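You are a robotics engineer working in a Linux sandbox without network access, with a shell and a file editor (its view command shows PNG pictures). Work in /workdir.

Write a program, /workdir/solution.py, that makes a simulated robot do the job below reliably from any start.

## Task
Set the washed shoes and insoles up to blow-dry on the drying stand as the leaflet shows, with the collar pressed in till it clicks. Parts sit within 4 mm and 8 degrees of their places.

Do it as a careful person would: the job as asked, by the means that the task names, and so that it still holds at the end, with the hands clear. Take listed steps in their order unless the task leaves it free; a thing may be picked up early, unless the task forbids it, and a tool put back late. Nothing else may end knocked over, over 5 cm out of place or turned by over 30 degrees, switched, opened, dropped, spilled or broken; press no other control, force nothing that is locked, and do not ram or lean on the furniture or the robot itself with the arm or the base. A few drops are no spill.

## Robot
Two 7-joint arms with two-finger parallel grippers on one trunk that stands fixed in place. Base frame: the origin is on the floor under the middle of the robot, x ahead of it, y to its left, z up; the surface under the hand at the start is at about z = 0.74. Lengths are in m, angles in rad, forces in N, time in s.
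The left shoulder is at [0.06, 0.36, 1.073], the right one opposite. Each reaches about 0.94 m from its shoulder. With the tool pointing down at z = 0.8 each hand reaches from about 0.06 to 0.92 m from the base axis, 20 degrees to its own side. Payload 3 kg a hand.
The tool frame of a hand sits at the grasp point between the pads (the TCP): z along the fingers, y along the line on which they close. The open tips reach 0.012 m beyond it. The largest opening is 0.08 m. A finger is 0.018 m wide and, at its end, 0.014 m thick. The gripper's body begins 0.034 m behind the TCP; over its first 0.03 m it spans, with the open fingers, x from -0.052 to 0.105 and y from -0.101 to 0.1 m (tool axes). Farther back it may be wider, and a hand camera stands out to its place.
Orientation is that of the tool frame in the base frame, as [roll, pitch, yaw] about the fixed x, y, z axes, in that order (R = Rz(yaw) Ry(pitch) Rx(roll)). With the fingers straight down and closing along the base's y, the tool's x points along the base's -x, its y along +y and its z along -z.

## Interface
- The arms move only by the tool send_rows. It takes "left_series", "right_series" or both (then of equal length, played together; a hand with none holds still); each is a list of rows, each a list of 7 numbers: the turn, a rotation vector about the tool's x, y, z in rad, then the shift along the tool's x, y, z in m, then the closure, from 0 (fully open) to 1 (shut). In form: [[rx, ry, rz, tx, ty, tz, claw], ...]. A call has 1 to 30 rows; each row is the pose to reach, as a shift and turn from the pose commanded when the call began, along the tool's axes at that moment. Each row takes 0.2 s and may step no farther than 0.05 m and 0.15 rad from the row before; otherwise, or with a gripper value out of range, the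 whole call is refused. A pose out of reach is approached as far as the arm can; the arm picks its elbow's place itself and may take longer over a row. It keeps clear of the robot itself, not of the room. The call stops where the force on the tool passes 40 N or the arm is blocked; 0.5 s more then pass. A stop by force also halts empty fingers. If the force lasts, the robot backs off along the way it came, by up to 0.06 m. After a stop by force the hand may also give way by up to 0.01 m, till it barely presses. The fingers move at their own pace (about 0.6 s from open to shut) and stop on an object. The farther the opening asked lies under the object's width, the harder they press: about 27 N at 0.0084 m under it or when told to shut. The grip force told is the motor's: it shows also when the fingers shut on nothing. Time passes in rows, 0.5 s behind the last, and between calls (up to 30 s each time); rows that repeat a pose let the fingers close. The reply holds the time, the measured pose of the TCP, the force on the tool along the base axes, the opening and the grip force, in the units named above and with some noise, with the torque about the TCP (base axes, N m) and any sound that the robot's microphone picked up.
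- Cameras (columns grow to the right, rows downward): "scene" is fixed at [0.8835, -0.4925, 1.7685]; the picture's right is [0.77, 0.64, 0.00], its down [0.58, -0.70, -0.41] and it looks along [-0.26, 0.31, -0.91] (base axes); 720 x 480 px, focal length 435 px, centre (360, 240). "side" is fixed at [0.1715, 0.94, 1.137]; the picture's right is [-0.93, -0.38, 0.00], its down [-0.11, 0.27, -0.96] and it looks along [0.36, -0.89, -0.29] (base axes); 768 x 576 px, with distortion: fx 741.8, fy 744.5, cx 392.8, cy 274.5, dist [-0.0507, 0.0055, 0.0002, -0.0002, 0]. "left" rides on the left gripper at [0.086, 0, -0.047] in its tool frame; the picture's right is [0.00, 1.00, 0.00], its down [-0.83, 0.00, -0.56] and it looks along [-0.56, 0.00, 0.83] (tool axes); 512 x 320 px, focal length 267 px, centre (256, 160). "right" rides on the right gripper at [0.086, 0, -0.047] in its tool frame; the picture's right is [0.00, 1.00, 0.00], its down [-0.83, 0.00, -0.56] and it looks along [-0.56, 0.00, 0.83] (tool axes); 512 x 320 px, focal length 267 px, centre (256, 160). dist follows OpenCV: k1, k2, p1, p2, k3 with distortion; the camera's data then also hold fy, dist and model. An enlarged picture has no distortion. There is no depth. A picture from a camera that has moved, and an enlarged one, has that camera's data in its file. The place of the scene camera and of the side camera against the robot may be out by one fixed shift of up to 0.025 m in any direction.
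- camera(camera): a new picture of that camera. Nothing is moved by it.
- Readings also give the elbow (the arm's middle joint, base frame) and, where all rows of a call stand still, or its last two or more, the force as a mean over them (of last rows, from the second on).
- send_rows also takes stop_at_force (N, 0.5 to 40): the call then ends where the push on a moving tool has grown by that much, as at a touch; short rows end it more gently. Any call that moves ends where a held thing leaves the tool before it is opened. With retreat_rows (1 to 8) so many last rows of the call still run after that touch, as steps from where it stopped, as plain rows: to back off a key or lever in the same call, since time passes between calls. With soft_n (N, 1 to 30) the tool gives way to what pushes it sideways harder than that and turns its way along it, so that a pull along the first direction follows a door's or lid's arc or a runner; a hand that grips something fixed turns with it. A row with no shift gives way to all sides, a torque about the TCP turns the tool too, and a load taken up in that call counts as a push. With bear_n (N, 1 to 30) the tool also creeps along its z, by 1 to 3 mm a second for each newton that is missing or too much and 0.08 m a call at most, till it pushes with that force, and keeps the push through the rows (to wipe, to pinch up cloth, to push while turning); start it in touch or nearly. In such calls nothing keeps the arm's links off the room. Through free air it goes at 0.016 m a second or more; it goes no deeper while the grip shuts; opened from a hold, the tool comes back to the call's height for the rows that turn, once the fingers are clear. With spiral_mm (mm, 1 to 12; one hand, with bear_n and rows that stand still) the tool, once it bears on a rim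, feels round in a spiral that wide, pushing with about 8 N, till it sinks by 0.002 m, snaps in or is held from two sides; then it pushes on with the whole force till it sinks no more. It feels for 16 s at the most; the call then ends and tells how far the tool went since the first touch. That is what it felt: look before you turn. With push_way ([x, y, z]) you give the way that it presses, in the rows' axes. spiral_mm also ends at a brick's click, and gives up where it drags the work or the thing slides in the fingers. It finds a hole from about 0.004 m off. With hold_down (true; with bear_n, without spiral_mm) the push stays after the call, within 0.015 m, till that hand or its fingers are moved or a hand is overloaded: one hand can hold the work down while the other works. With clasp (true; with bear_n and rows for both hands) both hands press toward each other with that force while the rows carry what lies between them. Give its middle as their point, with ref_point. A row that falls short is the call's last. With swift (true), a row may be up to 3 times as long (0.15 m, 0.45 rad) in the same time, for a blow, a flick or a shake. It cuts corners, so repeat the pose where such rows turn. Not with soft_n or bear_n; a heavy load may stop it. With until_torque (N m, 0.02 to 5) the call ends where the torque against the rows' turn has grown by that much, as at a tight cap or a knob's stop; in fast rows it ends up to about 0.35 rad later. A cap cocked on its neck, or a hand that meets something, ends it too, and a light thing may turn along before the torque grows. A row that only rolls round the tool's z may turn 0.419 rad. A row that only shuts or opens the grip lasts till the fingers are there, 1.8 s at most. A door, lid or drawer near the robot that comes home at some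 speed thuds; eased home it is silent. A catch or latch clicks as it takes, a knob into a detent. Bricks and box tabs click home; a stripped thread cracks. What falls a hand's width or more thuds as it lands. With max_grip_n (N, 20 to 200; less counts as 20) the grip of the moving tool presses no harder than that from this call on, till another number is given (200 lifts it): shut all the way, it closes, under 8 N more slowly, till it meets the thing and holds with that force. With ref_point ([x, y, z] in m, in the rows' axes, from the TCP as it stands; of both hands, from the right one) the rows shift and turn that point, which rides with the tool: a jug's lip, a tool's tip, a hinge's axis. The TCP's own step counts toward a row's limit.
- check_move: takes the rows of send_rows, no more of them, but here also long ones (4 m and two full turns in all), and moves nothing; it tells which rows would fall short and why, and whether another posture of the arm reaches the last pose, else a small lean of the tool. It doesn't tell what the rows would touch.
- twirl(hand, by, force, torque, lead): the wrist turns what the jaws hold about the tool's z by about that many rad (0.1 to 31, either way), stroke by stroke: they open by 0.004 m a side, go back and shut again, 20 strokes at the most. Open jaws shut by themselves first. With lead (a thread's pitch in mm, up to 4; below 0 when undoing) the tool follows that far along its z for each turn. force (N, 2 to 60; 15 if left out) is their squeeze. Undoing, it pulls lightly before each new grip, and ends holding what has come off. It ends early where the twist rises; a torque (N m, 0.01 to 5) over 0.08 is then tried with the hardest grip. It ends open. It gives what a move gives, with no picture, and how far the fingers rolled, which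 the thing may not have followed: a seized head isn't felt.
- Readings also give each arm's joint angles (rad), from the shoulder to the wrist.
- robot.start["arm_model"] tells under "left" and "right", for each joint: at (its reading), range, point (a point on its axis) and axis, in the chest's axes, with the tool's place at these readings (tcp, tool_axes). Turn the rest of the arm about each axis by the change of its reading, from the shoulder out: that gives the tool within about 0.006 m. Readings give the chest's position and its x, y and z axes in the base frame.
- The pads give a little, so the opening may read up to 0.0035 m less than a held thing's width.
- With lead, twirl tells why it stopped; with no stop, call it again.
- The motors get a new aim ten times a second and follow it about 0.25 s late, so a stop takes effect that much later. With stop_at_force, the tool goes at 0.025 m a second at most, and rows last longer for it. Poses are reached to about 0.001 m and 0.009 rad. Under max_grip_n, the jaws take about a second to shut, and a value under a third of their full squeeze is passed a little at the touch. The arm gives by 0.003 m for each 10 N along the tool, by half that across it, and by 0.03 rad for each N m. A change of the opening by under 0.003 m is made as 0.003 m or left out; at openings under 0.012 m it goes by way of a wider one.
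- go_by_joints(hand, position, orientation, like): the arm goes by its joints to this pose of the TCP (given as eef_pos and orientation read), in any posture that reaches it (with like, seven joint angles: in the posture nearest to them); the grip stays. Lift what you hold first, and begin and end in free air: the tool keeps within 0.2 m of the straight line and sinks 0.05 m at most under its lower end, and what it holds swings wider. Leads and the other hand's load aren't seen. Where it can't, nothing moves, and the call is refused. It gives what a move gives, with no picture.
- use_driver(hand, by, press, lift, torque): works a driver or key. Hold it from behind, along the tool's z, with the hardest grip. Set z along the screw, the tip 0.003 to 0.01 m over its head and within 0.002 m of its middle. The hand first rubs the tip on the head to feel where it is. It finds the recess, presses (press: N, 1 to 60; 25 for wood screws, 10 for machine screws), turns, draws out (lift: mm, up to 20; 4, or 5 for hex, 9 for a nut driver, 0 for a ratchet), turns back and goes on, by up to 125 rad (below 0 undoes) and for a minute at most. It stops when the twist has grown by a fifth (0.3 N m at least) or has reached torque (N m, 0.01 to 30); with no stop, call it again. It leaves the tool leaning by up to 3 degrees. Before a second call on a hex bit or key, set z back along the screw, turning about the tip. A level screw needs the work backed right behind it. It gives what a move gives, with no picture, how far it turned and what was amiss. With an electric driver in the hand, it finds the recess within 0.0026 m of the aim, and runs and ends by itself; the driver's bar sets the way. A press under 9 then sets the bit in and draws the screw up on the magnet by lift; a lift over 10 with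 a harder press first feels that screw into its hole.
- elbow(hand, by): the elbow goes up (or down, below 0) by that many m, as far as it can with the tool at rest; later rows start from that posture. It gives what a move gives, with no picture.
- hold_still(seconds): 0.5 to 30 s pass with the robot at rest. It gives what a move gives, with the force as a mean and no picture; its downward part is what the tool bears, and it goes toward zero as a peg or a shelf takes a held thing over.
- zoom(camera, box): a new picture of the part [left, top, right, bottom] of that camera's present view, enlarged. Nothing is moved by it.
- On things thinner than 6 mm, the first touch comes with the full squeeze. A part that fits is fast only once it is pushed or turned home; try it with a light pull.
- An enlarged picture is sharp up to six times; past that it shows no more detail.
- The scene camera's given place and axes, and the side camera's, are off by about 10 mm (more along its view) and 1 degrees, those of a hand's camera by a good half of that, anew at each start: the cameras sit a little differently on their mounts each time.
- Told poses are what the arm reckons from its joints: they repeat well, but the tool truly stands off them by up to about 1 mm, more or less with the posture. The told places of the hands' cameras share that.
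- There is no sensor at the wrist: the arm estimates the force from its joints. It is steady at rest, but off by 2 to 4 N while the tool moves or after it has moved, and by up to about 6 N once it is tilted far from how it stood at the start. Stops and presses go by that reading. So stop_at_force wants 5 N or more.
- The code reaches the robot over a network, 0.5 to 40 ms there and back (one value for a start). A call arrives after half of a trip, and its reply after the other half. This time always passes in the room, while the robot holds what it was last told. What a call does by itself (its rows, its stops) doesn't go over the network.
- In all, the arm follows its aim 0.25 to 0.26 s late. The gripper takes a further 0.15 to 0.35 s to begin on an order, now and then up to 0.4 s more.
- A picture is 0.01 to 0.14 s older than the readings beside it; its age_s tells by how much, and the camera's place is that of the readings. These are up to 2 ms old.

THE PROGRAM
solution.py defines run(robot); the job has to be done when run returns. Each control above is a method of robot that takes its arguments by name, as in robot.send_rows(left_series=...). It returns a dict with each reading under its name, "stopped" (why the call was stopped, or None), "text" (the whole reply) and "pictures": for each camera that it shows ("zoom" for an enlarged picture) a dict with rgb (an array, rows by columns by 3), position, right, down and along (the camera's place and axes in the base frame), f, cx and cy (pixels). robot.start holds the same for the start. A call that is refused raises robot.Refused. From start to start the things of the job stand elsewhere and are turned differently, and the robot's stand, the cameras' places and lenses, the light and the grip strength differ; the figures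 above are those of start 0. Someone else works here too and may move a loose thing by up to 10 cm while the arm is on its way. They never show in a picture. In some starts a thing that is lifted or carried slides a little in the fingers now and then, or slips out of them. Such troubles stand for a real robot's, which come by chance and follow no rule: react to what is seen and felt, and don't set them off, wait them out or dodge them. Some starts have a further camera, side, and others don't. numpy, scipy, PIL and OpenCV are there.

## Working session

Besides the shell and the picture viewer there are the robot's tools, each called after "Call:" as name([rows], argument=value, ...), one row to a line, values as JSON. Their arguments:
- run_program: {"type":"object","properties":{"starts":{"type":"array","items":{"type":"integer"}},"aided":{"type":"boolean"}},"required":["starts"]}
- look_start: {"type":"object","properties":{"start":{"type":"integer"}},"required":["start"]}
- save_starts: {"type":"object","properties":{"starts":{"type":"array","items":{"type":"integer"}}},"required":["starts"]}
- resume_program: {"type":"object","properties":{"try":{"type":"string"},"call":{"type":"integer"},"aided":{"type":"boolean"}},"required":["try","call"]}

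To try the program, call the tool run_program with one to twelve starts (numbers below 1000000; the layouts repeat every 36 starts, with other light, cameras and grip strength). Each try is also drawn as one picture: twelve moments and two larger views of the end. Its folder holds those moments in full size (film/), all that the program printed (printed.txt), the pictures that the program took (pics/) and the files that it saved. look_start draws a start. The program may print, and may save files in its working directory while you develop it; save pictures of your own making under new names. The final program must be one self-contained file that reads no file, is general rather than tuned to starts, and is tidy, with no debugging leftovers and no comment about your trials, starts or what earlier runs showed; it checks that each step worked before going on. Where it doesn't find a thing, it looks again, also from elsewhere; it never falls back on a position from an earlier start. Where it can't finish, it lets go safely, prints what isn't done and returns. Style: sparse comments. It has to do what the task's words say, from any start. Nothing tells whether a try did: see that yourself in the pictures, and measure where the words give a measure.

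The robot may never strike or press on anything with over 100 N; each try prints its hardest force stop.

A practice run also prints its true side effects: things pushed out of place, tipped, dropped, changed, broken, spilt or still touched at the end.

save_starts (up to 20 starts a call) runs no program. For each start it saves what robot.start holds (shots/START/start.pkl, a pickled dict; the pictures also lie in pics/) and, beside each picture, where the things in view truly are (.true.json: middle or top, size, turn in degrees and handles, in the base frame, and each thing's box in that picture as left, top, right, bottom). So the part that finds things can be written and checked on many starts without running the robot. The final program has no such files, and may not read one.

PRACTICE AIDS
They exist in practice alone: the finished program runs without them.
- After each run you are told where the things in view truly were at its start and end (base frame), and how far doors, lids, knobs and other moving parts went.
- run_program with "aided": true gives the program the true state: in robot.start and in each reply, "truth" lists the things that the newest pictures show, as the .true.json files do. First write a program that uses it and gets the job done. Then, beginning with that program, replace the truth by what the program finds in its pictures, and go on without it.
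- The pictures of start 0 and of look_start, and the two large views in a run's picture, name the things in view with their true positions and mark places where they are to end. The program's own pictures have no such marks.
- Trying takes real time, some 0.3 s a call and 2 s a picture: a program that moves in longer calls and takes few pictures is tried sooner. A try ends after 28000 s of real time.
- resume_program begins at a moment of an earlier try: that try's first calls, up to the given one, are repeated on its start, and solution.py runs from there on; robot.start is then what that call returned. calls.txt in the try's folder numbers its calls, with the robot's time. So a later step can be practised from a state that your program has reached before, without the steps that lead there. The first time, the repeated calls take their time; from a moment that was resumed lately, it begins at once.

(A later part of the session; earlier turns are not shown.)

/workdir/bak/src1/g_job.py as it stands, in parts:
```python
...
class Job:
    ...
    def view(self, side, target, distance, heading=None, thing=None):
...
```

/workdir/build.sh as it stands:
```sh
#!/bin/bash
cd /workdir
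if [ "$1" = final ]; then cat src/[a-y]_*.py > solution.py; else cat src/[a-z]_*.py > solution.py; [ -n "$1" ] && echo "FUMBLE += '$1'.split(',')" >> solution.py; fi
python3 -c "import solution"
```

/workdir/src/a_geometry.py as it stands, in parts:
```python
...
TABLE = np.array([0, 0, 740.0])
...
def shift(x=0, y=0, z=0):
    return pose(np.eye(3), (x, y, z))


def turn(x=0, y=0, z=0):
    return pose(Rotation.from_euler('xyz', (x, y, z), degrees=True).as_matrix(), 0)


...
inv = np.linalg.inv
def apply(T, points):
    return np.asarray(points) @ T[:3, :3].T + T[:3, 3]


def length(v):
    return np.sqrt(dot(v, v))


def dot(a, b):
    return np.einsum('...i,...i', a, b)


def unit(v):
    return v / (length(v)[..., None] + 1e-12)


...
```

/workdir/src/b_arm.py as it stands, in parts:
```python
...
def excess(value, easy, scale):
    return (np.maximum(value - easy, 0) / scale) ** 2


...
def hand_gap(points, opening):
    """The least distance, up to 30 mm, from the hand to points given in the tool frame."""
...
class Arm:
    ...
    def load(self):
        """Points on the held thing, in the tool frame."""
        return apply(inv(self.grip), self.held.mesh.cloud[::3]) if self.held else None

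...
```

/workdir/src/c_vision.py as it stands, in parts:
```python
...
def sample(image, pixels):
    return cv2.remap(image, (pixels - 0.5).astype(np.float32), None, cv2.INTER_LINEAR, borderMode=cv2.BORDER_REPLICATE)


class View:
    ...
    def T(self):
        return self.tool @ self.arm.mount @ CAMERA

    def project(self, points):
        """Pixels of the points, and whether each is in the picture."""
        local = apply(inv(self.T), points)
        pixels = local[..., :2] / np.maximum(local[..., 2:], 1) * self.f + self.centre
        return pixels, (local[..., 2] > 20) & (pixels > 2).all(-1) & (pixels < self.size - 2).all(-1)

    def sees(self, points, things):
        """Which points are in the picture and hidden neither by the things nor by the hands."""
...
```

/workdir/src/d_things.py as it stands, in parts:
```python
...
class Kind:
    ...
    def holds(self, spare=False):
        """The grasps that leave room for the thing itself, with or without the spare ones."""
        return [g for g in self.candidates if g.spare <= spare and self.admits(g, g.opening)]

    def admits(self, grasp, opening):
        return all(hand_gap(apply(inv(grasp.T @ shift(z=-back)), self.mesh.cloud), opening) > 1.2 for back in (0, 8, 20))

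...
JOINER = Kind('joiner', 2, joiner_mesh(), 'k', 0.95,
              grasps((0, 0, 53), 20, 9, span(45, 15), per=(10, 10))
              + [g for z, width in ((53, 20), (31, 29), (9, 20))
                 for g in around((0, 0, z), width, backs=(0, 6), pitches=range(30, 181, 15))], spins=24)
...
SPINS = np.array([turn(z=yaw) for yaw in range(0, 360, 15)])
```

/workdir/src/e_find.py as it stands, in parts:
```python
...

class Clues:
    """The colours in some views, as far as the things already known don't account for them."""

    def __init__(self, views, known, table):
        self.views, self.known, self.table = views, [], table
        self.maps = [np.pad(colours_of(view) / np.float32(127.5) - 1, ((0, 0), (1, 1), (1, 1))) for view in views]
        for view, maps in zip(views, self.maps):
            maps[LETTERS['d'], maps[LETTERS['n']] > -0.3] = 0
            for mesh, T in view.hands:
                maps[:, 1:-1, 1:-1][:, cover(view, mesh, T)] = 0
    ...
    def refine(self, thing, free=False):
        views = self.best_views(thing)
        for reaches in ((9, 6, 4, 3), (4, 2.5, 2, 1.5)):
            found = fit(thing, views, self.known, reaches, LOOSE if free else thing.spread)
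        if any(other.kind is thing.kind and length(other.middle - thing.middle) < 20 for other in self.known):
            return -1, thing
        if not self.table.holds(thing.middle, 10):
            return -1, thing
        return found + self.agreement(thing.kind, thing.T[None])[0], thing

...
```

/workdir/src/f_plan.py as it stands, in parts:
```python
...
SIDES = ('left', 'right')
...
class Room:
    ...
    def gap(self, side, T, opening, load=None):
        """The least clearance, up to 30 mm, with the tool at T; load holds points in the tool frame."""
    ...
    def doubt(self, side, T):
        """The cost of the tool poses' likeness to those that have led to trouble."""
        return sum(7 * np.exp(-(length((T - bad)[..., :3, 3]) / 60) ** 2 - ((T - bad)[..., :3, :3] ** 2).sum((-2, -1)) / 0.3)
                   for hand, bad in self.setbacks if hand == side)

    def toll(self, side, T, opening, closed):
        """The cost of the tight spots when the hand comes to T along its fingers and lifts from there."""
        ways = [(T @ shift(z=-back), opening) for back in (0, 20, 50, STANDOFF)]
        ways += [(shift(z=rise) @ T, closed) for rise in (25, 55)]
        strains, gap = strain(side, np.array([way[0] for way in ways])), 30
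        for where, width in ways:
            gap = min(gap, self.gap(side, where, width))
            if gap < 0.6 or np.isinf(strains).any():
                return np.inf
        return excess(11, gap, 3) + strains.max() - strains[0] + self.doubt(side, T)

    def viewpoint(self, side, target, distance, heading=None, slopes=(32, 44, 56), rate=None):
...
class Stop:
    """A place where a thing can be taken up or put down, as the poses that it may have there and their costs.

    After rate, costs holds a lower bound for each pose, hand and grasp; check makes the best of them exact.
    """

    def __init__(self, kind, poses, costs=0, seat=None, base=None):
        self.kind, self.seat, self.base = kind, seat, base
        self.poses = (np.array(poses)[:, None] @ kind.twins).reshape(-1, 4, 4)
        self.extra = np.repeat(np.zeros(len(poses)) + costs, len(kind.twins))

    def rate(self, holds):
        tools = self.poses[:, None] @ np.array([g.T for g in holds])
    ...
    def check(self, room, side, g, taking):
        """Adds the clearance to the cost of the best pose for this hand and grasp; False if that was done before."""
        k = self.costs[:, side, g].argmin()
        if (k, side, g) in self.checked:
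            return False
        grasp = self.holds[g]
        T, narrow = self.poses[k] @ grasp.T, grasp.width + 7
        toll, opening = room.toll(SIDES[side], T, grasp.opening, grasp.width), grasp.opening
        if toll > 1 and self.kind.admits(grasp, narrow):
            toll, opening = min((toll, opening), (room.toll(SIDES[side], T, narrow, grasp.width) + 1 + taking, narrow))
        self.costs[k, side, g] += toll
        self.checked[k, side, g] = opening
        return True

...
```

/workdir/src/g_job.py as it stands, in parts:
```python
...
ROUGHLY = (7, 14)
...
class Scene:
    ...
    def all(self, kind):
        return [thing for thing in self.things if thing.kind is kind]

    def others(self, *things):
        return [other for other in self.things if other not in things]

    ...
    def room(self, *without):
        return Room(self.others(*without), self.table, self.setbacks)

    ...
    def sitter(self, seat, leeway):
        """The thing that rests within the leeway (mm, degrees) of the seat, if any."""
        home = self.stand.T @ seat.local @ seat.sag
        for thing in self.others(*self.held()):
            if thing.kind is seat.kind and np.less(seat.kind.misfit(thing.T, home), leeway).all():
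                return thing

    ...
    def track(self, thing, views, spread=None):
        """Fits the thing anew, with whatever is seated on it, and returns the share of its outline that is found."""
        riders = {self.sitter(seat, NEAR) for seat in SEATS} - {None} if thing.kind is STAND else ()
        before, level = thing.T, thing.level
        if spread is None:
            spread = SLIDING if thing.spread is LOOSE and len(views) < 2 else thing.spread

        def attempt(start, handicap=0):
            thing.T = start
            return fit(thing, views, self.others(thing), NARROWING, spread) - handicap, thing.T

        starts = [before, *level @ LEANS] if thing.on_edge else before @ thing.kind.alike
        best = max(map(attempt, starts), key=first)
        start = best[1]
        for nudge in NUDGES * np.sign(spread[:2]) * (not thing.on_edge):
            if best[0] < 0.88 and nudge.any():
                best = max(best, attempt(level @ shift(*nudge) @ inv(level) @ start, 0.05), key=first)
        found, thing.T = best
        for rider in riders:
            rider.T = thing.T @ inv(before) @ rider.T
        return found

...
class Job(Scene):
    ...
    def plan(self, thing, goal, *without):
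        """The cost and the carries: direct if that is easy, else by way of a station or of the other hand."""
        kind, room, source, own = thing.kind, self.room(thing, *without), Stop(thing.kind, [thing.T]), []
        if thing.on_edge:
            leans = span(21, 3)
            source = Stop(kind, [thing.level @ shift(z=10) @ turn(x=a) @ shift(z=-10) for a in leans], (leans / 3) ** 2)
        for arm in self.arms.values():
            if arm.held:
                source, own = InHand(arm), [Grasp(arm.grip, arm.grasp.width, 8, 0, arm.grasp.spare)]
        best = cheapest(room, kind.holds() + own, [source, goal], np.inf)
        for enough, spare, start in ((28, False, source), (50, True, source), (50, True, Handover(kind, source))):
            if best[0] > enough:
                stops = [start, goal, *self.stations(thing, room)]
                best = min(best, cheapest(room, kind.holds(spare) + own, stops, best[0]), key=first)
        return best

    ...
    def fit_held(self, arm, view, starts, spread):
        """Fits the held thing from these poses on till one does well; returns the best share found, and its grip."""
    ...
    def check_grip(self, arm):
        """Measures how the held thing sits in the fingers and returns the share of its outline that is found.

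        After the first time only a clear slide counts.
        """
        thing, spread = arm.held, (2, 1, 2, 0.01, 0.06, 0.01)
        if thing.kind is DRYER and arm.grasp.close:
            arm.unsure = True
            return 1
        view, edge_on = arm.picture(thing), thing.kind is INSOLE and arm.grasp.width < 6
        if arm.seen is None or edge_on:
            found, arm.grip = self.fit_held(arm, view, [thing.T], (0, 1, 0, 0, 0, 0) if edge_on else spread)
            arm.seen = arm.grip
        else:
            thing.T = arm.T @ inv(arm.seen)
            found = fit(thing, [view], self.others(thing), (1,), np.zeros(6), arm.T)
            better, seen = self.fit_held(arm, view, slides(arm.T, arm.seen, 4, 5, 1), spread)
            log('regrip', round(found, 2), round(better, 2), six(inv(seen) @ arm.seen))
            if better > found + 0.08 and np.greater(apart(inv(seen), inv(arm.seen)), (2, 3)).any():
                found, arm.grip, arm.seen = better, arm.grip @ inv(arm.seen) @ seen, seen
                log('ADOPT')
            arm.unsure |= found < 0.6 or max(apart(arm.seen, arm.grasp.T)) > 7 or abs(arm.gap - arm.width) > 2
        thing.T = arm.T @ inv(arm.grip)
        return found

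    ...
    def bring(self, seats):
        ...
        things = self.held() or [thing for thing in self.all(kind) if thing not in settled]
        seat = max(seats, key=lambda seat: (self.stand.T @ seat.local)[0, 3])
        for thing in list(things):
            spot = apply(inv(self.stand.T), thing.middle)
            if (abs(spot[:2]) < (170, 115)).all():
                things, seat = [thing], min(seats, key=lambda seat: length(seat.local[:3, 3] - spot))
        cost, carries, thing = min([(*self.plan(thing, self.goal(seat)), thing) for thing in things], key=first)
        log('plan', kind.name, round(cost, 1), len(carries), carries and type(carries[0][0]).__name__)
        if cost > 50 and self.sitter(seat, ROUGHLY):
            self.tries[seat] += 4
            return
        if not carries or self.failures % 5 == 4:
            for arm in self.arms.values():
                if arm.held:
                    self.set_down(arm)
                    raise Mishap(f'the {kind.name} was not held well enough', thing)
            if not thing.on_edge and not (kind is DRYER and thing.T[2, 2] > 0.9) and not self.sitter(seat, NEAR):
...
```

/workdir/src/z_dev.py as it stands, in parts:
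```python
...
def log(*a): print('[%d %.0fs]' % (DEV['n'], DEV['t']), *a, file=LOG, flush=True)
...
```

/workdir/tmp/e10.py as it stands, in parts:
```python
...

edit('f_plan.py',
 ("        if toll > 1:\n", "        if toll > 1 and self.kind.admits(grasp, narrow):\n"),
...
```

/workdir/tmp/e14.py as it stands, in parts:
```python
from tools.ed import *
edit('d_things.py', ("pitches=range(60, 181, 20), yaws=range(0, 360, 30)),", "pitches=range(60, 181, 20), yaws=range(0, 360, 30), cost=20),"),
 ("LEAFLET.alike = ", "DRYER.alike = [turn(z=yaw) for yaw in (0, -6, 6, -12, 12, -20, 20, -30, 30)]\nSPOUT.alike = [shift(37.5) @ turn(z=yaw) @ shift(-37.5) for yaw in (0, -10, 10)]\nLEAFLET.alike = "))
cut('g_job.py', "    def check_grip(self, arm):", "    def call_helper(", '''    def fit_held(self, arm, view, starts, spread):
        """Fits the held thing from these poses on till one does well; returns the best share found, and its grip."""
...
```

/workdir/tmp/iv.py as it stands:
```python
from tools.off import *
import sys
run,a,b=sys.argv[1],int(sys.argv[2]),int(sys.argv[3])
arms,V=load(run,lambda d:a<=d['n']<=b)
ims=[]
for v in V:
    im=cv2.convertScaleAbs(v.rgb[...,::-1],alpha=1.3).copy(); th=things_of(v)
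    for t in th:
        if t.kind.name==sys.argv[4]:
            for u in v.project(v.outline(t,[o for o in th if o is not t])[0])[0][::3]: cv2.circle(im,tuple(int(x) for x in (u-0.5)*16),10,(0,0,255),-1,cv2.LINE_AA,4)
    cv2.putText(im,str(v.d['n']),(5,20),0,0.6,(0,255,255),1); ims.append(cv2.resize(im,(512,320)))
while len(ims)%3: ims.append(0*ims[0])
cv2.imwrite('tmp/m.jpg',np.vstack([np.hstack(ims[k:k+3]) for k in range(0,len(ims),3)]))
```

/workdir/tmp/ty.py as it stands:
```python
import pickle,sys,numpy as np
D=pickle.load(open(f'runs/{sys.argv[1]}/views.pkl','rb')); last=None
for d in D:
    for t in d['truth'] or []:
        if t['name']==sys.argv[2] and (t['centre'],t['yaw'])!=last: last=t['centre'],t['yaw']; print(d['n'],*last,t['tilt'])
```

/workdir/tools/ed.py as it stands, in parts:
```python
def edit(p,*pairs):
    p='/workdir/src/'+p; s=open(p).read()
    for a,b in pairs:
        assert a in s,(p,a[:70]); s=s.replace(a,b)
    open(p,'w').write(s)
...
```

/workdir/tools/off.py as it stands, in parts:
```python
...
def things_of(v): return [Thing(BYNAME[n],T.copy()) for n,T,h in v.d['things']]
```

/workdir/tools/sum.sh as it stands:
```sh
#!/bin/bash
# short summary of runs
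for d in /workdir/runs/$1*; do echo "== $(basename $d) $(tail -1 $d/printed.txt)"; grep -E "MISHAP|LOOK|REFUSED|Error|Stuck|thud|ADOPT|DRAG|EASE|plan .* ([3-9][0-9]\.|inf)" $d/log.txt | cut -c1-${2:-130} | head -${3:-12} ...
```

```bash
cd /workdir; cat > tmp/e1.py <<'E'
from tools.ed import *
edit('g_job.py',
("found, arm.grip = self.fit_held(arm, view, [thing.T], (0, 1, 0, 0, 0, 0) if edge_on else spread)",
 "spread = (0, 1, 0, 0, 0, 0) if edge_on else spread\n            found, arm.grip = self.fit_held(arm, view, [arm.T @ inv(arm.grip)], spread)"),
("""        found, thing.T = best
""","""        found, thing.T = best
        tell_ends(thing, views, self.others(thing))
"""),
("source = Stop(kind, [thing.level @ shift(z=10) @ turn(x=a) @ shift(z=-10) for a in leans], (leans / 3) ** 2)",
 "poses = [thing.level @ shift(z=10) @ turn(x=lean) @ shift(z=-10) for lean in leans]\n            source = Stop(kind, poses, (leans / 3) ** 2, actual=thing.T)"),
("if cost > 50 and self.sitter(seat, ROUGHLY):","if cost > 50 and self.sitter(seat, 1.5 * seat.leeway if carries else ROUGHLY):"),
)
edit('e_find.py',
("""class Clues:
""",'''def tell_ends(thing, views, others):
    """Turns a joiner's model end for end if the views show the dark disc at its other end."""
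    def darkness(view, T):
        top = apply(T, (0, 0, 62.3))
        way = view.T[:3, 3] - top
        scale = view.f / length(way)
        rings = view.project(top)[0] + scale * np.multiply.outer((1.5, 9, 12, 18, 24), SPINS[:, :2, 0])
        light = 2 * np.log(sample(view.smooth, rings).mean(2))
        weight = max(dot(unit(way), T[:3, 2]) - 0.35, 0) * min(scale, 1) * view.sees(top[None], others)[0]
        return weight * (np.percentile(light[1:], 75) - np.median(light[0]) - 0.5)

    over = thing.T @ shift(z=62) @ turn(x=180)
    if thing.kind is JOINER and sum(darkness(view, over) - darkness(view, thing.T) for view in views) > 0.06:
        log('FLIP')
        thing.T = over


class Clues:
'''),
("""        if any(other.kind is thing.kind and length""","""        tell_ends(thing, views, self.known)
        if any(other.kind is thing.kind and length"""),
)
edit('d_things.py',
("""self.admits(g, g.opening)]

    def admits(self, grasp, opening):
        return all(hand_gap(apply(inv(grasp.T @ shift(z=-back)), self.mesh.cloud), opening) > 1.2 for back in (0, 8, 20))""",
"""self.admits(g.T, g.opening)]

    def admits(self, T, opening):
        return all(hand_gap(apply(inv(T @ shift(z=-back)), self.mesh.cloud), opening) > 1.2 for back in (0, 8, 20))"""))
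edit('f_plan.py',
("""    After rate, costs holds a lower bound for each pose, hand and grasp; check makes the best of them exact.
""","""    actual is the pose of a thing that stands there now, if the fingers may press it into one of the others.
    After rate, costs holds a lower bound for each pose, hand and grasp; check makes the best of them exact.
"""),
("""seat=None, base=None):
        self.kind, self.seat, self.base = kind, seat, base""","""seat=None, base=None, actual=None):
        self.kind, self.seat, self.base, self.actual = kind, seat, base, actual"""),
("""        T, narrow = self.poses[k] @ grasp.T, grasp.width + 7
        toll, opening = room.toll(SIDES[side], T, grasp.opening, grasp.width), grasp.opening
        if toll > 1 and self.kind.admits(grasp, narrow):
            toll, opening = min((toll, opening), (room.toll(SIDES[side], T, narrow, grasp.width) + 1 + taking, narrow))
        self.costs[k, side, g] += toll
        self.checked[k, side, g] = opening
""","""        T, best = self.poses[k] @ grasp.T, (np.inf, None)
        local, openings = grasp.T, [(grasp.opening, 0), (grasp.width + 7, 1 + taking)]
        if self.actual is not None:
            local, openings = inv(self.actual) @ T, openings + [(grasp.width + 11, 1), (grasp.width + 28, 1)]
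        for opening, price in openings:
            if price < best[0] and self.kind.admits(local, opening - 1.5 * (self.actual is not None)):
                best = min(best, (room.toll(SIDES[side], T, opening, grasp.width) + price, opening), key=first)
        self.costs[k, side, g] += best[0]
        self.checked[k, side, g] = best[1]
"""),
("""        return excess(11, gap, 3) + strains.max() - strains[0] + self.doubt(side, T)
""","""        if gap < 12 and self.gap(side, T, closed) < 0.6:
            return np.inf
        return excess(11, gap, 3) + strains.max() - strains[0] + self.doubt(side, T)
"""))
E
./py tmp/e1.py; ./build.sh; cat tools/state.py | head -40
cat > tmp/je.py <<'E'
from tools.off import *
import sys
n=0
for run in sys.argv[1:]:
    arms,V=load(run,lambda d:any(n=='joiner' for n,_,_ in d['things']))
    for v in V:
        th=things_of(v)
        for t in th:
            if t.kind is not JOINER: continue
            tr=[x for x in v.d['truth'] or [] if x['name']=='pipe joiner' and length(np.array(x['centre'])*1000-TABLE-t.middle)<2]
            if not tr: continue
            S.log=lambda *a:None
            b=t.T; tell_ends(t,[v],[o for o in th if o is not t]); n+=1
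            if t.T is not b: print(run,v.d['n'],tr[0]['tilt'],'flip')
print(n)
E
./py tmp/je.py 039_start57 039_start48 037_start12 037_start17 037_start19 037_start15 039_start51 039_start49| tr '\n' ';'
```

```text
from tools.off import *
def job_at(run, i=-1):
    D=pickle.load(open(f'/workdir/runs/{run}/views.pkl','rb')); d=D[i]
    job=Job.__new__(Job); job.things=[Thing(BYNAME[n],T.copy()) for n,T,h in d['things']]
    job.table=Table(); job.table.clear=0
    arms,V=load(run,lambda d:d['i']<4,None)
    locate_fingers(arms['left'],V); arms['left'].white=white_of(V); job.table.measure(V)
    job.arms=arms; job.tries=dict.fromkeys(SEATS,0); job.clicked=True; job.done=set(); job.setbacks=[]
    for a in arms.values(): a.T=PARK[a.side]; a.opening=a.gap=80
    return job
039_start57 772 91 flip;039_start57 803 180 flip;039_start57 818 180 flip;039_start57 820 180 flip;039_start57 852 0 flip;039_start57 858 180 flip;039_start57 859 180 flip;039_start57 860 180 flip;039_start57 880 180 flip;039_start57 881 180 flip;039_start57 884 180 flip;039_start57 885 180 flip;039_start57 894 180 flip;039_start57 895 180 flip;039_start57 918 180 flip;039_start57 919 180 flip;2802;
```

Call:
resume_program(try="039_start57", call=804, aided=true)

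```text
start 57: the program ran to its end; ended at 1192 s after 3 calls; force stops 1, the hardest at 40 N; side effects: none; picture: runs/040_start57/film.png
truly, at the start (base frame, m): drying stand middle [0.618, 0.058, 0.761], turned -93.0 degrees; washed green shoe middle [0.371, 0.267, 0.774], turned -152.0 degrees; washed insole middle [0.724, 0.357, 0.782], turned -87.0 degrees; pipe joiner middle [0.413, -0.21, 0.771], turned 35.0 degrees; air spout middle [0.556, -0.29, 0.768], turned 4.0 degrees; washed green shoe middle [0.601, 0.368, 0.774], turned -58.0 degrees; washed insole middle [0.764, 0.358, 0.782], turned -87.0 degrees; pipe joiner middle [0.313, -0.193, 0.771], turned 46.0 degrees; air spout middle [0.517, -0.2, 0.768], turned -98.0 degrees; scent cartridge middle [0.39, 0.025, 0.751], turned 5.0 degrees; travel hair dryer middle [0.719, -0.39, 0.761], turned -67.0 degrees; dryer collar middle [0.48, -0.415, 0.76], turned -128.0 degrees; wooden insole holder middle [0.745, 0.358, 0.76], turned -87.0 degrees; wooden dryer holder middle [0.738, -0.19, 0.758], turned -90.0 degrees
truly, at the end (base frame, m): drying stand middle [0.617, 0.058, 0.761], turned -93.0 degrees; washed green shoe middle [0.576, 0.119, 0.786], turned -93.0 degrees; washed insole middle [0.515, 0.122, 0.784], turned -93.0 degrees; pipe joiner middle [0.657, -0.012, 0.789], turned 164.0 degrees; air spout middle [0.556, -0.29, 0.768], turned 4.0 degrees; washed green shoe middle [0.663, 0.114, 0.786], turned -93.0 degrees; washed insole middle [0.723, 0.116, 0.784], turned -92.0 degrees; pipe joiner middle [0.393, -0.1, 0.755], turned -20.0 degrees; air spout middle [0.517, -0.2, 0.768], turned -98.0 degrees; scent cartridge middle [0.39, 0.025, 0.751], turned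 5.0 degrees; travel hair dryer middle [0.719, -0.39, 0.761], turned -67.0 degrees; dryer collar middle [0.48, -0.415, 0.76], turned -128.0 degrees; wooden insole holder middle [0.743, 0.357, 0.76], turned -88.0 degrees
Cannot go on: no clear way for the right hand
Not in place: shoe, shoe, insole, insole, joiner, joiner, spout, spout, cartridge, collar, dryer
y", line 1422, in stand
    return self.all(STAND)[0]
           ~~~~~~~~~~~~~~~^^^
IndexError: list index out of range

sho 0.9/0/0 sho 1.6/0/0 ins 3.5/0/5 ins 3.1/1/5 joi 87.6/0/0 joi 0.4/0/0 spo 242.9/-5/0 spo 272.4/-5/0 car 241.9/-82/0 col 366.7/0/0 dry 310.2/26/85
real 3 robot 1192 calls 2 q3 0.78
```

Call:
run_program(starts=[49,57,48,43,46,55], aided=true)

```text
start 49: the program ran to its end; ended at 831 s after 572 calls; force stops 0; side effects: none; picture: runs/041_start49/film.png
truly, at the start (base frame, m): drying stand middle [0.621, 0.084, 0.761], turned 7.0 degrees; washed green shoe middle [0.42, 0.351, 0.774], turned -75.0 degrees; washed insole middle [0.773, 0.367, 0.782], turned -105.0 degrees; pipe joiner middle [0.539, -0.131, 0.771], turned -124.0 degrees; air spout middle [0.524, -0.359, 0.768], turned 97.0 degrees; washed green shoe middle [0.602, 0.352, 0.774], turned -114.0 degrees; washed insole middle [0.812, 0.357, 0.782], turned -105.0 degrees; pipe joiner middle [0.564, -0.454, 0.771], turned 137.0 degrees; air spout middle [0.608, -0.209, 0.768], turned -166.0 degrees; scent cartridge middle [0.388, -0.093, 0.751], turned 48.0 degrees; travel hair dryer middle [0.747, -0.347, 0.761], turned -167.0 degrees; dryer collar middle [0.386, -0.296, 0.76], turned -144.0 degrees; wooden dryer holder middle [0.738, -0.19, 0.758], turned -90.0 degrees; leaflet middle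 [0.917, 0.03, 0.873], turned -90.0 degrees
truly, at the end (base frame, m): drying stand middle [0.621, 0.084, 0.761], turned 7.0 degrees; washed green shoe middle [0.567, 0.031, 0.786], turned 6.0 degrees; washed insole middle [0.548, 0.179, 0.784], turned 7.0 degrees; pipe joiner middle [0.682, 0.135, 0.789], turned -92.0 degrees; air spout middle [0.654, 0.042, 0.822], turned 9.0 degrees; washed green shoe middle [0.556, 0.12, 0.786], turned 7.0 degrees; washed insole middle [0.574, -0.027, 0.784], turned 7.0 degrees; pipe joiner middle [0.693, 0.048, 0.789], turned 173.0 degrees; air spout middle [0.643, 0.132, 0.822], turned 5.0 degrees; scent cartridge middle [0.751, 0.098, 0.769], turned -173.0 degrees; travel hair dryer middle [0.796, 0.104, 0.855], turned 7.0 degrees; dryer collar middle [0.752, 0.099, 0.794], turned -122.0 degrees
All parts are in place.
sho 2.1/-1/0 sho 0.8/0/0 ins 2.2/0/4 ins 1.2/0/5 joi 1.1/0/2 joi 1.5/0/2 spo 4.2/2/4 spo 3.9/-2/4 car 2.3/0/0 col 1.1/0/0 dry 2.3/0/2
real 472 robot 831 calls 571 q3 0.67

start 57: the program ran to its end; ended at 877 s after 634 calls; force stops 0; side effects: none; picture: runs/041_start57/film.png
truly, at the start (base frame, m): drying stand middle [0.618, 0.058, 0.761], turned -93.0 degrees; washed green shoe middle [0.371, 0.267, 0.774], turned -152.0 degrees; washed insole middle [0.724, 0.357, 0.782], turned -87.0 degrees; pipe joiner middle [0.413, -0.21, 0.771], turned 35.0 degrees; air spout middle [0.556, -0.29, 0.768], turned 4.0 degrees; washed green shoe middle [0.601, 0.368, 0.774], turned -58.0 degrees; washed insole middle [0.764, 0.358, 0.782], turned -87.0 degrees; pipe joiner middle [0.313, -0.193, 0.771], turned 46.0 degrees; air spout middle [0.517, -0.2, 0.768], turned -98.0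 degrees; scent cartridge middle [0.39, 0.025, 0.751], turned 5.0 degrees; travel hair dryer middle [0.719, -0.39, 0.761], turned -67.0 degrees; dryer collar middle [0.48, -0.415, 0.76], turned -128.0 degrees; wooden insole holder middle [0.745, 0.358, 0.76], turned -87.0 degrees; wooden dryer holder middle [0.738, -0.19, 0.758], turned -90.0 degrees
truly, at the end (base frame, m): drying stand middle [0.618, 0.058, 0.761], turned -93.0 degrees; washed green shoe middle [0.577, 0.12, 0.786], turned -93.0 degrees; washed insole middle [0.517, 0.122, 0.784], turned -93.0 degrees; pipe joiner middle [0.659, -0.011, 0.789], turned 53.0 degrees; air spout middle [0.572, 0.032, 0.822], turned -92.0 degrees; washed green shoe middle [0.665, 0.115, 0.786], turned -93.0 degrees; washed insole middle [0.725, 0.115, 0.784], turned -93.0 degrees; pipe joiner middle [0.571, -0.007, 0.789], turned 89.0 degrees; air spout middle [0.661, 0.028, 0.822], turned -94.0 degrees; scent cartridge middle [0.611, -0.074, 0.769], turned 87.0 degrees; travel hair dryer middle [0.609, -0.118, 0.855], turned -93.0 degrees; dryer collar middle [0.611, -0.074, 0.794], turned -92.0 degrees
All parts are in place.
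sho 0.5/0/0 sho 0.5/0/0 ins 2.7/0/4 ins 2.6/0/5 joi 0.8/0/2 joi 1.4/0/3 spo 3.3/1/4 spo 3.8/-1/4 car 0.3/0/0 col 0.2/0/0 dry 1.8/0/3
real 505 robot 877 calls 633 q3 0.87

start 48: the program ran to its end; ended at 674 s after 498 calls; force stops 0; side effects: none; picture: runs/041_start48/film.png
truly, at the start (base frame, m): drying stand middle [0.765, 0.013, 0.761], turned -85.0 degrees; washed green shoe middle [0.46, 0.228, 0.774], turned -28.0 degrees; washed insole middle [0.814, 0.309, 0.782], turned -90.0 degrees; pipe joiner middle [0.574, 0.115, 0.771], turned -91.0 degrees; air spout middle [0.592, -0.325, 0.768], turned -48.0 degrees; washed green shoe middle [0.644, 0.312, 0.774], turned -89.0 degrees; washed insole middle [0.854, 0.309, 0.782], turned -90.0 degrees; pipe joiner middle [0.63, -0.233, 0.771], turned 101.0 degrees; air spout middle [0.487, -0.419, 0.768], turned -57.0 degrees; scent cartridge middle [0.749, -0.208, 0.751], turned -77.0 degrees; travel hair dryer middle [0.531, -0.104, 0.761], turned -150.0 degrees; dryer collar middle [0.728, -0.367, 0.76], turned 41.0 degrees; wooden dryer holder middle [0.838, -0.24, 0.758], turned -90.0 degrees; wooden insole holder middle [0.835, 0.309, 0.76], turned -90.0 degrees
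truly, at the end (base frame, m): drying stand middle [0.765, 0.014, 0.761], turned -85.0 degrees; washed green shoe middle [0.716, 0.068, 0.786], turned -84.0 degrees; washed insole middle [0.859, 0.082, 0.784], turned -85.0 degrees; pipe joiner middle [0.815, -0.05, 0.789], turned -108.0 degrees; air spout middle [0.812, -0.011, 0.822], turned -85.0 degrees; washed green shoe middle [0.803, 0.076, 0.786], turned -86.0 degrees; washed insole middle [0.656, 0.064, 0.784], turned -85.0 degrees; pipe joiner middle [0.727, -0.058, 0.789], turned 116.0 degrees; air spout middle [0.724, -0.019, 0.822], turned -86.0 degrees; scent cartridge middle [0.777, -0.118, 0.769], turned -85.0 degrees; travel hair dryer middle [0.782, -0.162, 0.855], turned -83.0 degrees; dryer collar middle [0.777, -0.118, 0.794], turned 80.0 degrees
All parts are in place.
sho 1.6/1/0 sho 1.4/-1/0 ins 2.3/0/5 ins 3.1/0/5 joi 0.4/0/2 joi 0.3/0/2 spo 2.8/-1/4 spo 3.0/0/4 car 0.7/0/0 col 0.7/0/0 dry 2.9/2/2
real 391 robot 674 calls 497 q3 0.73

start 43: the program ran to its end; ended at 880 s after 634 calls; force stops 0; side effects: none; picture: runs/041_start43/film.png
truly, at the start (base frame, m): drying stand middle [0.753, 0.018, 0.761], turned -91.0 degrees; washed green shoe middle [0.477, 0.273, 0.774], turned 11.0 degrees; washed insole middle [0.869, 0.342, 0.782], turned -85.0 degrees; pipe joiner middle [0.691, -0.467, 0.771], turned 16.0 degrees; air spout middle [0.7, -0.256, 0.768], turned -118.0 degrees; washed green shoe middle [0.674, 0.375, 0.774], turned 54.0 degrees; washed insole middle [0.908, 0.345, 0.782], turned -85.0 degrees; pipe joiner middle [0.56, -0.288, 0.771], turned 100.0 degrees; air spout middle [0.702, -0.346, 0.768], turned -177.0 degrees; scent cartridge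 middle [0.853, -0.436, 0.751], turned 152.0 degrees; travel hair dryer middle [0.842, -0.311, 0.761], turned 37.0 degrees; dryer collar middle [0.461, -0.159, 0.76], turned -56.0 degrees; wooden dryer holder middle [0.839, -0.239, 0.758], turned -90.0 degrees
truly, at the end (base frame, m): drying stand middle [0.753, 0.018, 0.761], turned -91.0 degrees; washed green shoe middle [0.798, 0.077, 0.786], turned -91.0 degrees; washed insole middle [0.854, 0.075, 0.784], turned -91.0 degrees; pipe joiner middle [0.795, -0.05, 0.789], turned 10.0 degrees; air spout middle [0.797, -0.01, 0.822], turned -93.0 degrees; washed green shoe middle [0.71, 0.08, 0.786], turned -92.0 degrees; washed insole middle [0.65, 0.08, 0.784], turned -91.0 degrees; pipe joiner middle [0.707, -0.048, 0.789], turned 155.0 degrees; air spout middle [0.709, -0.009, 0.822], turned -93.0 degrees; travel hair dryer middle [0.749, -0.158, 0.855], turned -91.0 degrees; dryer collar middle [0.75, -0.114, 0.794], turned -20.0 degrees
All parts are in place.
sho 1.8/-1/0 sho 0.5/0/0 ins 1.8/0/5 ins 3.0/0/5 joi 1.5/0/2 joi 1.1/0/3 spo 3.7/-2/4 spo 4.1/-2/4 car 1.1/-1/0 col 0.7/0/0 dry 1.9/0/2
real 508 robot 880 calls 633 q3 0.85

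start 46: the program ran to its end; ended at 883 s after 620 calls; force stops 0; side effects: none; picture: runs/041_start46/film.png
truly, at the start (base frame, m): drying stand middle [0.677, -0.016, 0.761], turned 15.0 degrees; washed green shoe middle [0.728, 0.472, 0.774], turned 154.0 degrees; washed insole middle [0.866, 0.315, 0.782], turned -92.0 degrees; pipe joiner middle [0.518, -0.289, 0.771], turned 103.0 degrees; air spout middle [0.595, -0.438, 0.768], turned 71.0 degrees; washed green shoe middle [0.682, 0.261, 0.774], turned 120.0 degrees; washed insole middle [0.906, 0.313, 0.782], turned -92.0 degrees; pipe joiner middle [0.562, -0.241, 0.771], turned -177.0 degrees; air spout middle [0.714, -0.241, 0.768], turned 31.0 degrees; scent cartridge middle [0.685, -0.326, 0.751], turned -96.0 degrees; travel hair dryer middle [0.875, -0.322, 0.761], turned 12.0 degrees; dryer collar middle [0.813, -0.489, 0.76], turned 121.0 degrees
truly, at the end (base frame, m): drying stand middle [0.677, -0.016, 0.761], turned 15.0 degrees; washed green shoe middle [0.609, 0.01, 0.786], turned 16.0 degrees; washed insole middle [0.647, -0.133, 0.784], turned 15.0 degrees; pipe joiner middle [0.73, 0.044, 0.789], turned 119.0 degrees; air spout middle [0.692, 0.035, 0.822], turned 14.0 degrees; washed green shoe middle [0.631, -0.075, 0.786], turned 16.0 degrees; washed insole middle [0.591, 0.068, 0.784], turned 15.0 degrees; pipe joiner middle [0.753, -0.041, 0.789], turned -159.0 degrees; air spout middle [0.716, -0.052, 0.822], turned 16.0 degrees; scent cartridge middle [0.804, 0.02, 0.769], turned -165.0 degrees; travel hair dryer middle [0.846, 0.031, 0.856], turned 16.0 degrees; dryer collar middle [0.804, 0.019, 0.794], turned 114.0 degrees
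All parts are in place.
sho 1.2/1/0 sho 1.5/1/0 ins 3.2/0/5 ins 1.5/0/5 joi 1.1/0/2 joi 1.3/0/2 spo 3.4/1/4 spo 4.0/-1/4 car 1.9/0/0 col 1.0/0/0 dry 1.9/1/1
real 479 robot 883 calls 619 q3 0.85

start 55: the program ran to its end; ended at 854 s after 556 calls; force stops 0; side effects: none; picture: runs/041_start55/film.png
truly, at the start (base frame, m): drying stand middle [0.647, -0.052, 0.761], turned -17.0 degrees; washed green shoe middle [0.517, 0.231, 0.774], turned 86.0 degrees; washed insole middle [0.898, 0.276, 0.782], turned -104.0 degrees; pipe joiner middle [0.836, -0.41, 0.771], turned -75.0 degrees; air spout middle [0.485, -0.288, 0.768], turned 146.0 degrees; washed green shoe middle [0.667, 0.304, 0.774], turned -51.0 degrees; washed insole middle [0.937, 0.266, 0.782], turned -104.0 degrees; pipe joiner middle [0.641, -0.545, 0.771], turned 81.0 degrees; air spout middle [0.529, -0.422, 0.768], turned 40.0 degrees; scent cartridge middle [0.621, -0.434, 0.751], turned -83.0 degrees; travel hair dryer middle [0.685, -0.313, 0.762], turned 122.0 degrees; dryer collar middle [0.703, -0.445, 0.76], turned -104.0 degrees; wooden insole holder middle [0.919, 0.271, 0.76], turned -104.0 degrees; wooden dryer holder middle [0.838, -0.29, 0.758], turned -90.0 degrees
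truly, at the end (base frame, m): drying stand middle [0.647, -0.052, 0.761], turned -17.0 degrees; washed green shoe middle [0.578, -0.076, 0.786], turned -17.0 degrees; washed insole middle [0.62, 0.065, 0.784], turned -17.0 degrees; pipe joiner middle [0.699, -0.114, 0.789], turned -13.0 degrees; air spout middle [0.661, -0.103, 0.822], turned -17.0 degrees; washed green shoe middle [0.603, 0.007, 0.786], turned -18.0 degrees; washed insole middle [0.558, -0.133, 0.784], turned -17.0 degrees; pipe joiner middle [0.725, -0.031, 0.789], turned 94.0 degrees; air spout middle [0.688, -0.019, 0.822], turned -18.0 degrees; scent cartridge middle [0.773, -0.092, 0.769], turned 128.0 degrees; travel hair dryer middle [0.844, -0.011, 0.778], turned -43.0 degrees; dryer collar middle [0.767, -0.038, 0.814], turned 101.0 degrees
Cannot go on: the dryer cannot be found
Not in place: collar, dryer
sho 1.1/0/0 sho 0.7/-1/0 ins 1.6/0/5 ins 1.8/0/5 joi 0.2/0/2 joi 1.2/0/2 spo 3.4/0/4 spo 2.7/-1/4 car 1.4/-35/0 col 56.6/0/108 dry 124.1/-26/113
real 471 robot 854 calls 555 q3 0.57
```

```bash
cd /workdir; tools/sum.sh 041 150 30; cd runs/041_start55;  awk -F'[][ ]' '$2>=395' log.txt | grep -vE "base shown|fit stand|unwind|fit (shoe|joiner|spout|insole)" | cut -c1-170 | head -90
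```

```text
== 041_start43 real 508 robot 880 calls 633 q3 0.85
[69 121s] MISHAP the shoe slipped out of the fingers
[156 229s] plan insole 36.5 1 Stop
[195 279s] plan insole 47.4 1 Stop
[258 363s] ADOPT
[276 381s] ADOPT
[280 401s] MISHAP the joiner does not go down into its place
[289 415s] ADOPT
[414 573s] plan cartridge 36.0 1 Stop
[431 594s] ADOPT
[481 648s] plan dryer 30.2 2 Stop
== 041_start46 real 479 robot 883 calls 619 q3 0.85
[110 165s] ADOPT
[167 234s] plan insole 43.4 1 Stop
[345 452s] plan cartridge 41.3 2 Stop
[361 478s] ADOPT
[396 525s] ADOPT
[429 569s] MISHAP the collar slipped out of the fingers
[465 623s]   rows {} F [0.1 0.5 0.5] gap 0.0 STOP stopped in row 8 (right hand): the held thing left the tool; the commanded pose is now the measured 
[465 623s] MISHAP the collar slipped out of the fingers
[486 656s] plan collar 45.0 1 Handover
[538 731s] plan dryer 45.7 1 Handover
[579 820s] ADOPT
[585 825s] ADOPT
== 041_start48 real 391 robot 674 calls 497 q3 0.73
[125 185s] plan insole 34.1 1 Stop
[186 277s] LOOK the right arm did not get there: out of reach
== 041_start49 real 472 robot 831 calls 571 q3 0.67
[106 167s] ADOPT
[124 186s] MISHAP the shoe is not where it was
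[490 666s] plan dryer 42.4 1 Handover
[528 763s] ADOPT
[534 770s] ADOPT
== 041_start55 real 471 robot 854 calls 555 q3 0.57
[122 184s] plan insole 35.6 1 Stop
[136 206s] EASE 11.891754165528873 [-26.76   6.86  -0.  ]
[164 240s] plan insole 47.2 1 Stop
[412 550s] plan dryer 31.8 2 Stop
[433 584s] MISHAP the dryer has turned too far in the fingers
[433 584s] plan dryer inf 0 []
[436 602s] MISHAP the dryer was not held well enough
== 041_start57 real 505 robot 877 calls 633 q3 0.87
[140 199s] MISHAP the shoe slipped out of the fingers
[368 485s] ADOPT
[383 515s] MISHAP the spout does not go down into its place
[405 542s] ADOPT
[409 566s] MISHAP the spout does not go down into its place
[493 676s] ADOPT
[396 533s] regrip 0.96 0.97 [-0. -0.  0. -0. -0. -0.]
[402 538s] regrip 0.96 0.96 [ 0.  -0.   0.  -0.   0.1 -0. ]
[407 543s]   rows {'stop_at_force': 7} F [-0.4  1.1  1.6] gap 0.0551 STOP stopped in row 4 (right hand): FORCE []
[407 543s] touch: left 1.6
[408 545s]   rows {'bear_n': 25} F [-9.9 -3.3 24.1] gap 0.0551 STOP  ['heard: snap']
[408 545s] put: left 0.1
[409 547s]   open right 67.1 -> gap 67.1 F [0.1 0.4 0.5] q [ 0.34  1.03  0.04  1.15 -0.04  0.96 -0.89]
[412 550s]  fit collar 1 q 0.96 [773.3 -91.9  34.    0.    0.   72.6] moved 0.5 0.0
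[412 550s] placed [ 0.3  0.3  0.  -0.  -0.  90. ] [0.5 0. ] truth-est [-0.2  0.2  0. ] tilt 0/0
[412 550s] plan dryer 31.8 2 Stop
[412 550s] TAKE right dryer grasp [  0.   0.  65. 100.  90.   0.] opening 69.5 tool [ 711.1 -346.5   26.     3.7    5.4   31.4]
[415 557s]  fit dryer 1 q 0.80 [ 766.3 -312.9   19.9  -84.6    6.2  121.8] moved 0.1 0.2
[417 558s]  fit dryer 1 q 0.82 [ 766.3 -313.    19.9  -84.6    6.2  121.8] moved 0.2 0.0
[423 566s]   open right 0 -> gap 51.3 F [-0.8  1.5 -0.8] q [ 0.12  0.81 -0.12  1.67  0.13  0.79 -0.6 ]
[423 566s] PUT [772.9 -92.1  62.   -0.    0.   12.6] tool [772.9 -91.9 127.   87.4  90.    0. ] F [-0.8  1.5 -0.8]
[433 584s] across dryer 0.9 [ -0.9   0.    0.  -30.   -0.4  -0. ] truth-est [ 0.3  0.4 -0.3] tilt 1/0
[433 584s] MISHAP the dryer has turned too far in the fingers
[433 584s] plan dryer inf 0 []
[434 598s]   rows {'stop_at_force': 7} F [1.5 1.1 1.2] gap 0.0515 STOP stopped in row 17 (right hand): FORCE []
[435 599s]   open right 65.5 -> gap 65.5 F [0.5 2.  0.9] q [-0.1   1.21  0.31  1.14  1.34  1.39  0.82]
[436 602s] MISHAP the dryer was not held well enough
[443 618s]   rows {} F [-0.8  1.1  0.2] gap 0.08 STOP  ['heard: pop']
[446 621s] TRUTH off dryer collar 57.8 [767. -38.  74.] 101.0 108
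[454 632s]  fit dryer holder 2 q 0.96 [ 836.9 -290.1    0.    -0.     0.  -180. ] moved 0.8 0.0
[454 632s]  fit collar 3 q 0.39 [776.3 -88.6  34.    0.    0.   72.5] moved 4.4 0.0
[454 632s]  fit collar 3 q 0.46 [771.2 -85.4  34.    0.    0.   72.5] moved 1.8 0.0
[454 632s] find dryer 0.72 [786.1  64.7  19.7  84.6  -5.2   7.7]
[454 632s] find dryer 0.69 [782.6  62.   19.9  84.5  -4.7   9.7]
[486 698s] find dryer 0.59 [758.9 -34.3  23.  -86.9 -14.1 -44.3]
[486 698s] find dryer 0.66 [ 773.1  -32.7   71.8 -112.7    9.3  -43. ]
[519 767s] find dryer 0.67 [ 768.3  -29.1   75.5 -114.5    6.7  -44.6]
[519 767s] find dryer 0.63 [756.8 -29.2  24.1 -87.5 -14.7 -46.1]
[551 831s] find dryer 0.62 [758.5 -30.3  23.9 -87.5   6.2 -45.5]
[551 831s] find dryer 0.65 [ 780.6  -40.6   66.5 -109.8    9.3  -36.8]
[555 854s] END shoe [0.4 0.4]
[555 854s] END shoe [1.1 0.2]
[555 854s] END insole [0.7 7.2]
[555 854s] END insole [0.9 4.7]
[555 854s] END joiner [0.8 0. ]
[555 854s] END joiner [0.2 0. ]
[555 854s] END spout [0.8 0.7]
[555 854s] END spout [1.  1.1]
[555 854s] END cartridge [0.5 0.5]
[555 854s] END collar [15.2  0. ]
[555 854s] END dryer None
[555 854s] TRUE shoe [0.6 0.9 0.5] 0.0 0
[555 854s] TRUE shoe [ 0.2 -0.4  0.5] -1.0 0
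[555 854s] TRUE insole [-1.  -1.1  0.8] 0.0 5
[555 854s] TRUE insole [0.4 1.6 0.8] 0.0 5
[555 854s] TRUE joiner [-0.1 -0.1  0. ] 0 2
[555 854s] TRUE joiner [ 0.5 -1.1  0. ] 0 2
[555 854s] TRUE spout [-2.1 -0.7 -2.5] 0.0 4
[555 854s] TRUE spout [-0.9 -0.5 -2.5] -1.0 4
[555 854s] TRUE cartridge [ 0.2 -1.4 -0.2] -35.0 0
[555 854s] TRUE collar [-21.3  48.5  20. ] 0 108
[555 854s] TRUE dryer [  1.9  96.8 -77.6] -26.0 113
[555 854s] TRUE sho 1.1/0/0 sho 0.7/-1/0 ins 1.6/0/5 ins 1.8/0/5 joi 0.2/0/2 joi 1.2/0/2 spo 3.4/0/4 spo 2.7/-1/4 car 1.4/-35/0 col 56.6/0/108 dry 124.1/-26/113
```

```bash
cd /workdir; ./py tmp/iv.py 041_start55 415 450 dryer; ./py tmp/ty.py 041_start55 "travel hair dryer" | tail -8; sed -n 424,446p runs/041_start55/calls.txt | cut -c1-200; ls runs/041_start55 | grep -E "fit_4[2-3]"
```

```text
9 [0.685, -0.313, 0.762] 122.0 85
428 [0.814, -0.082, 0.918] 12.0 1
446 [0.844, -0.011, 0.778] -43.0 113
424 568.0 s send_rows
425 571.0 s send_rows
426 573.5 s send_rows
427 575.4 s send_rows
428 575.4 s camera
429 579.0 s send_rows
430 580.5 s go_by_joints
431 582.5 s send_rows
432 583.9 s go_by_joints
433 583.9 s zoom
434 597.5 s send_rows
435 599.0 s send_rows
436 601.6 s send_rows
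437 604.1 s send_rows
438 606.8 s send_rows
439 608.3 s go_by_joints
440 610.4 s send_rows
441 612.2 s go_by_joints
442 615.4 s send_rows
443 618.1 s send_rows
444 619.8 s send_rows
445 621.1 s go_by_joints
446 621.1 s camera
fit_433_dryer.jpg
```

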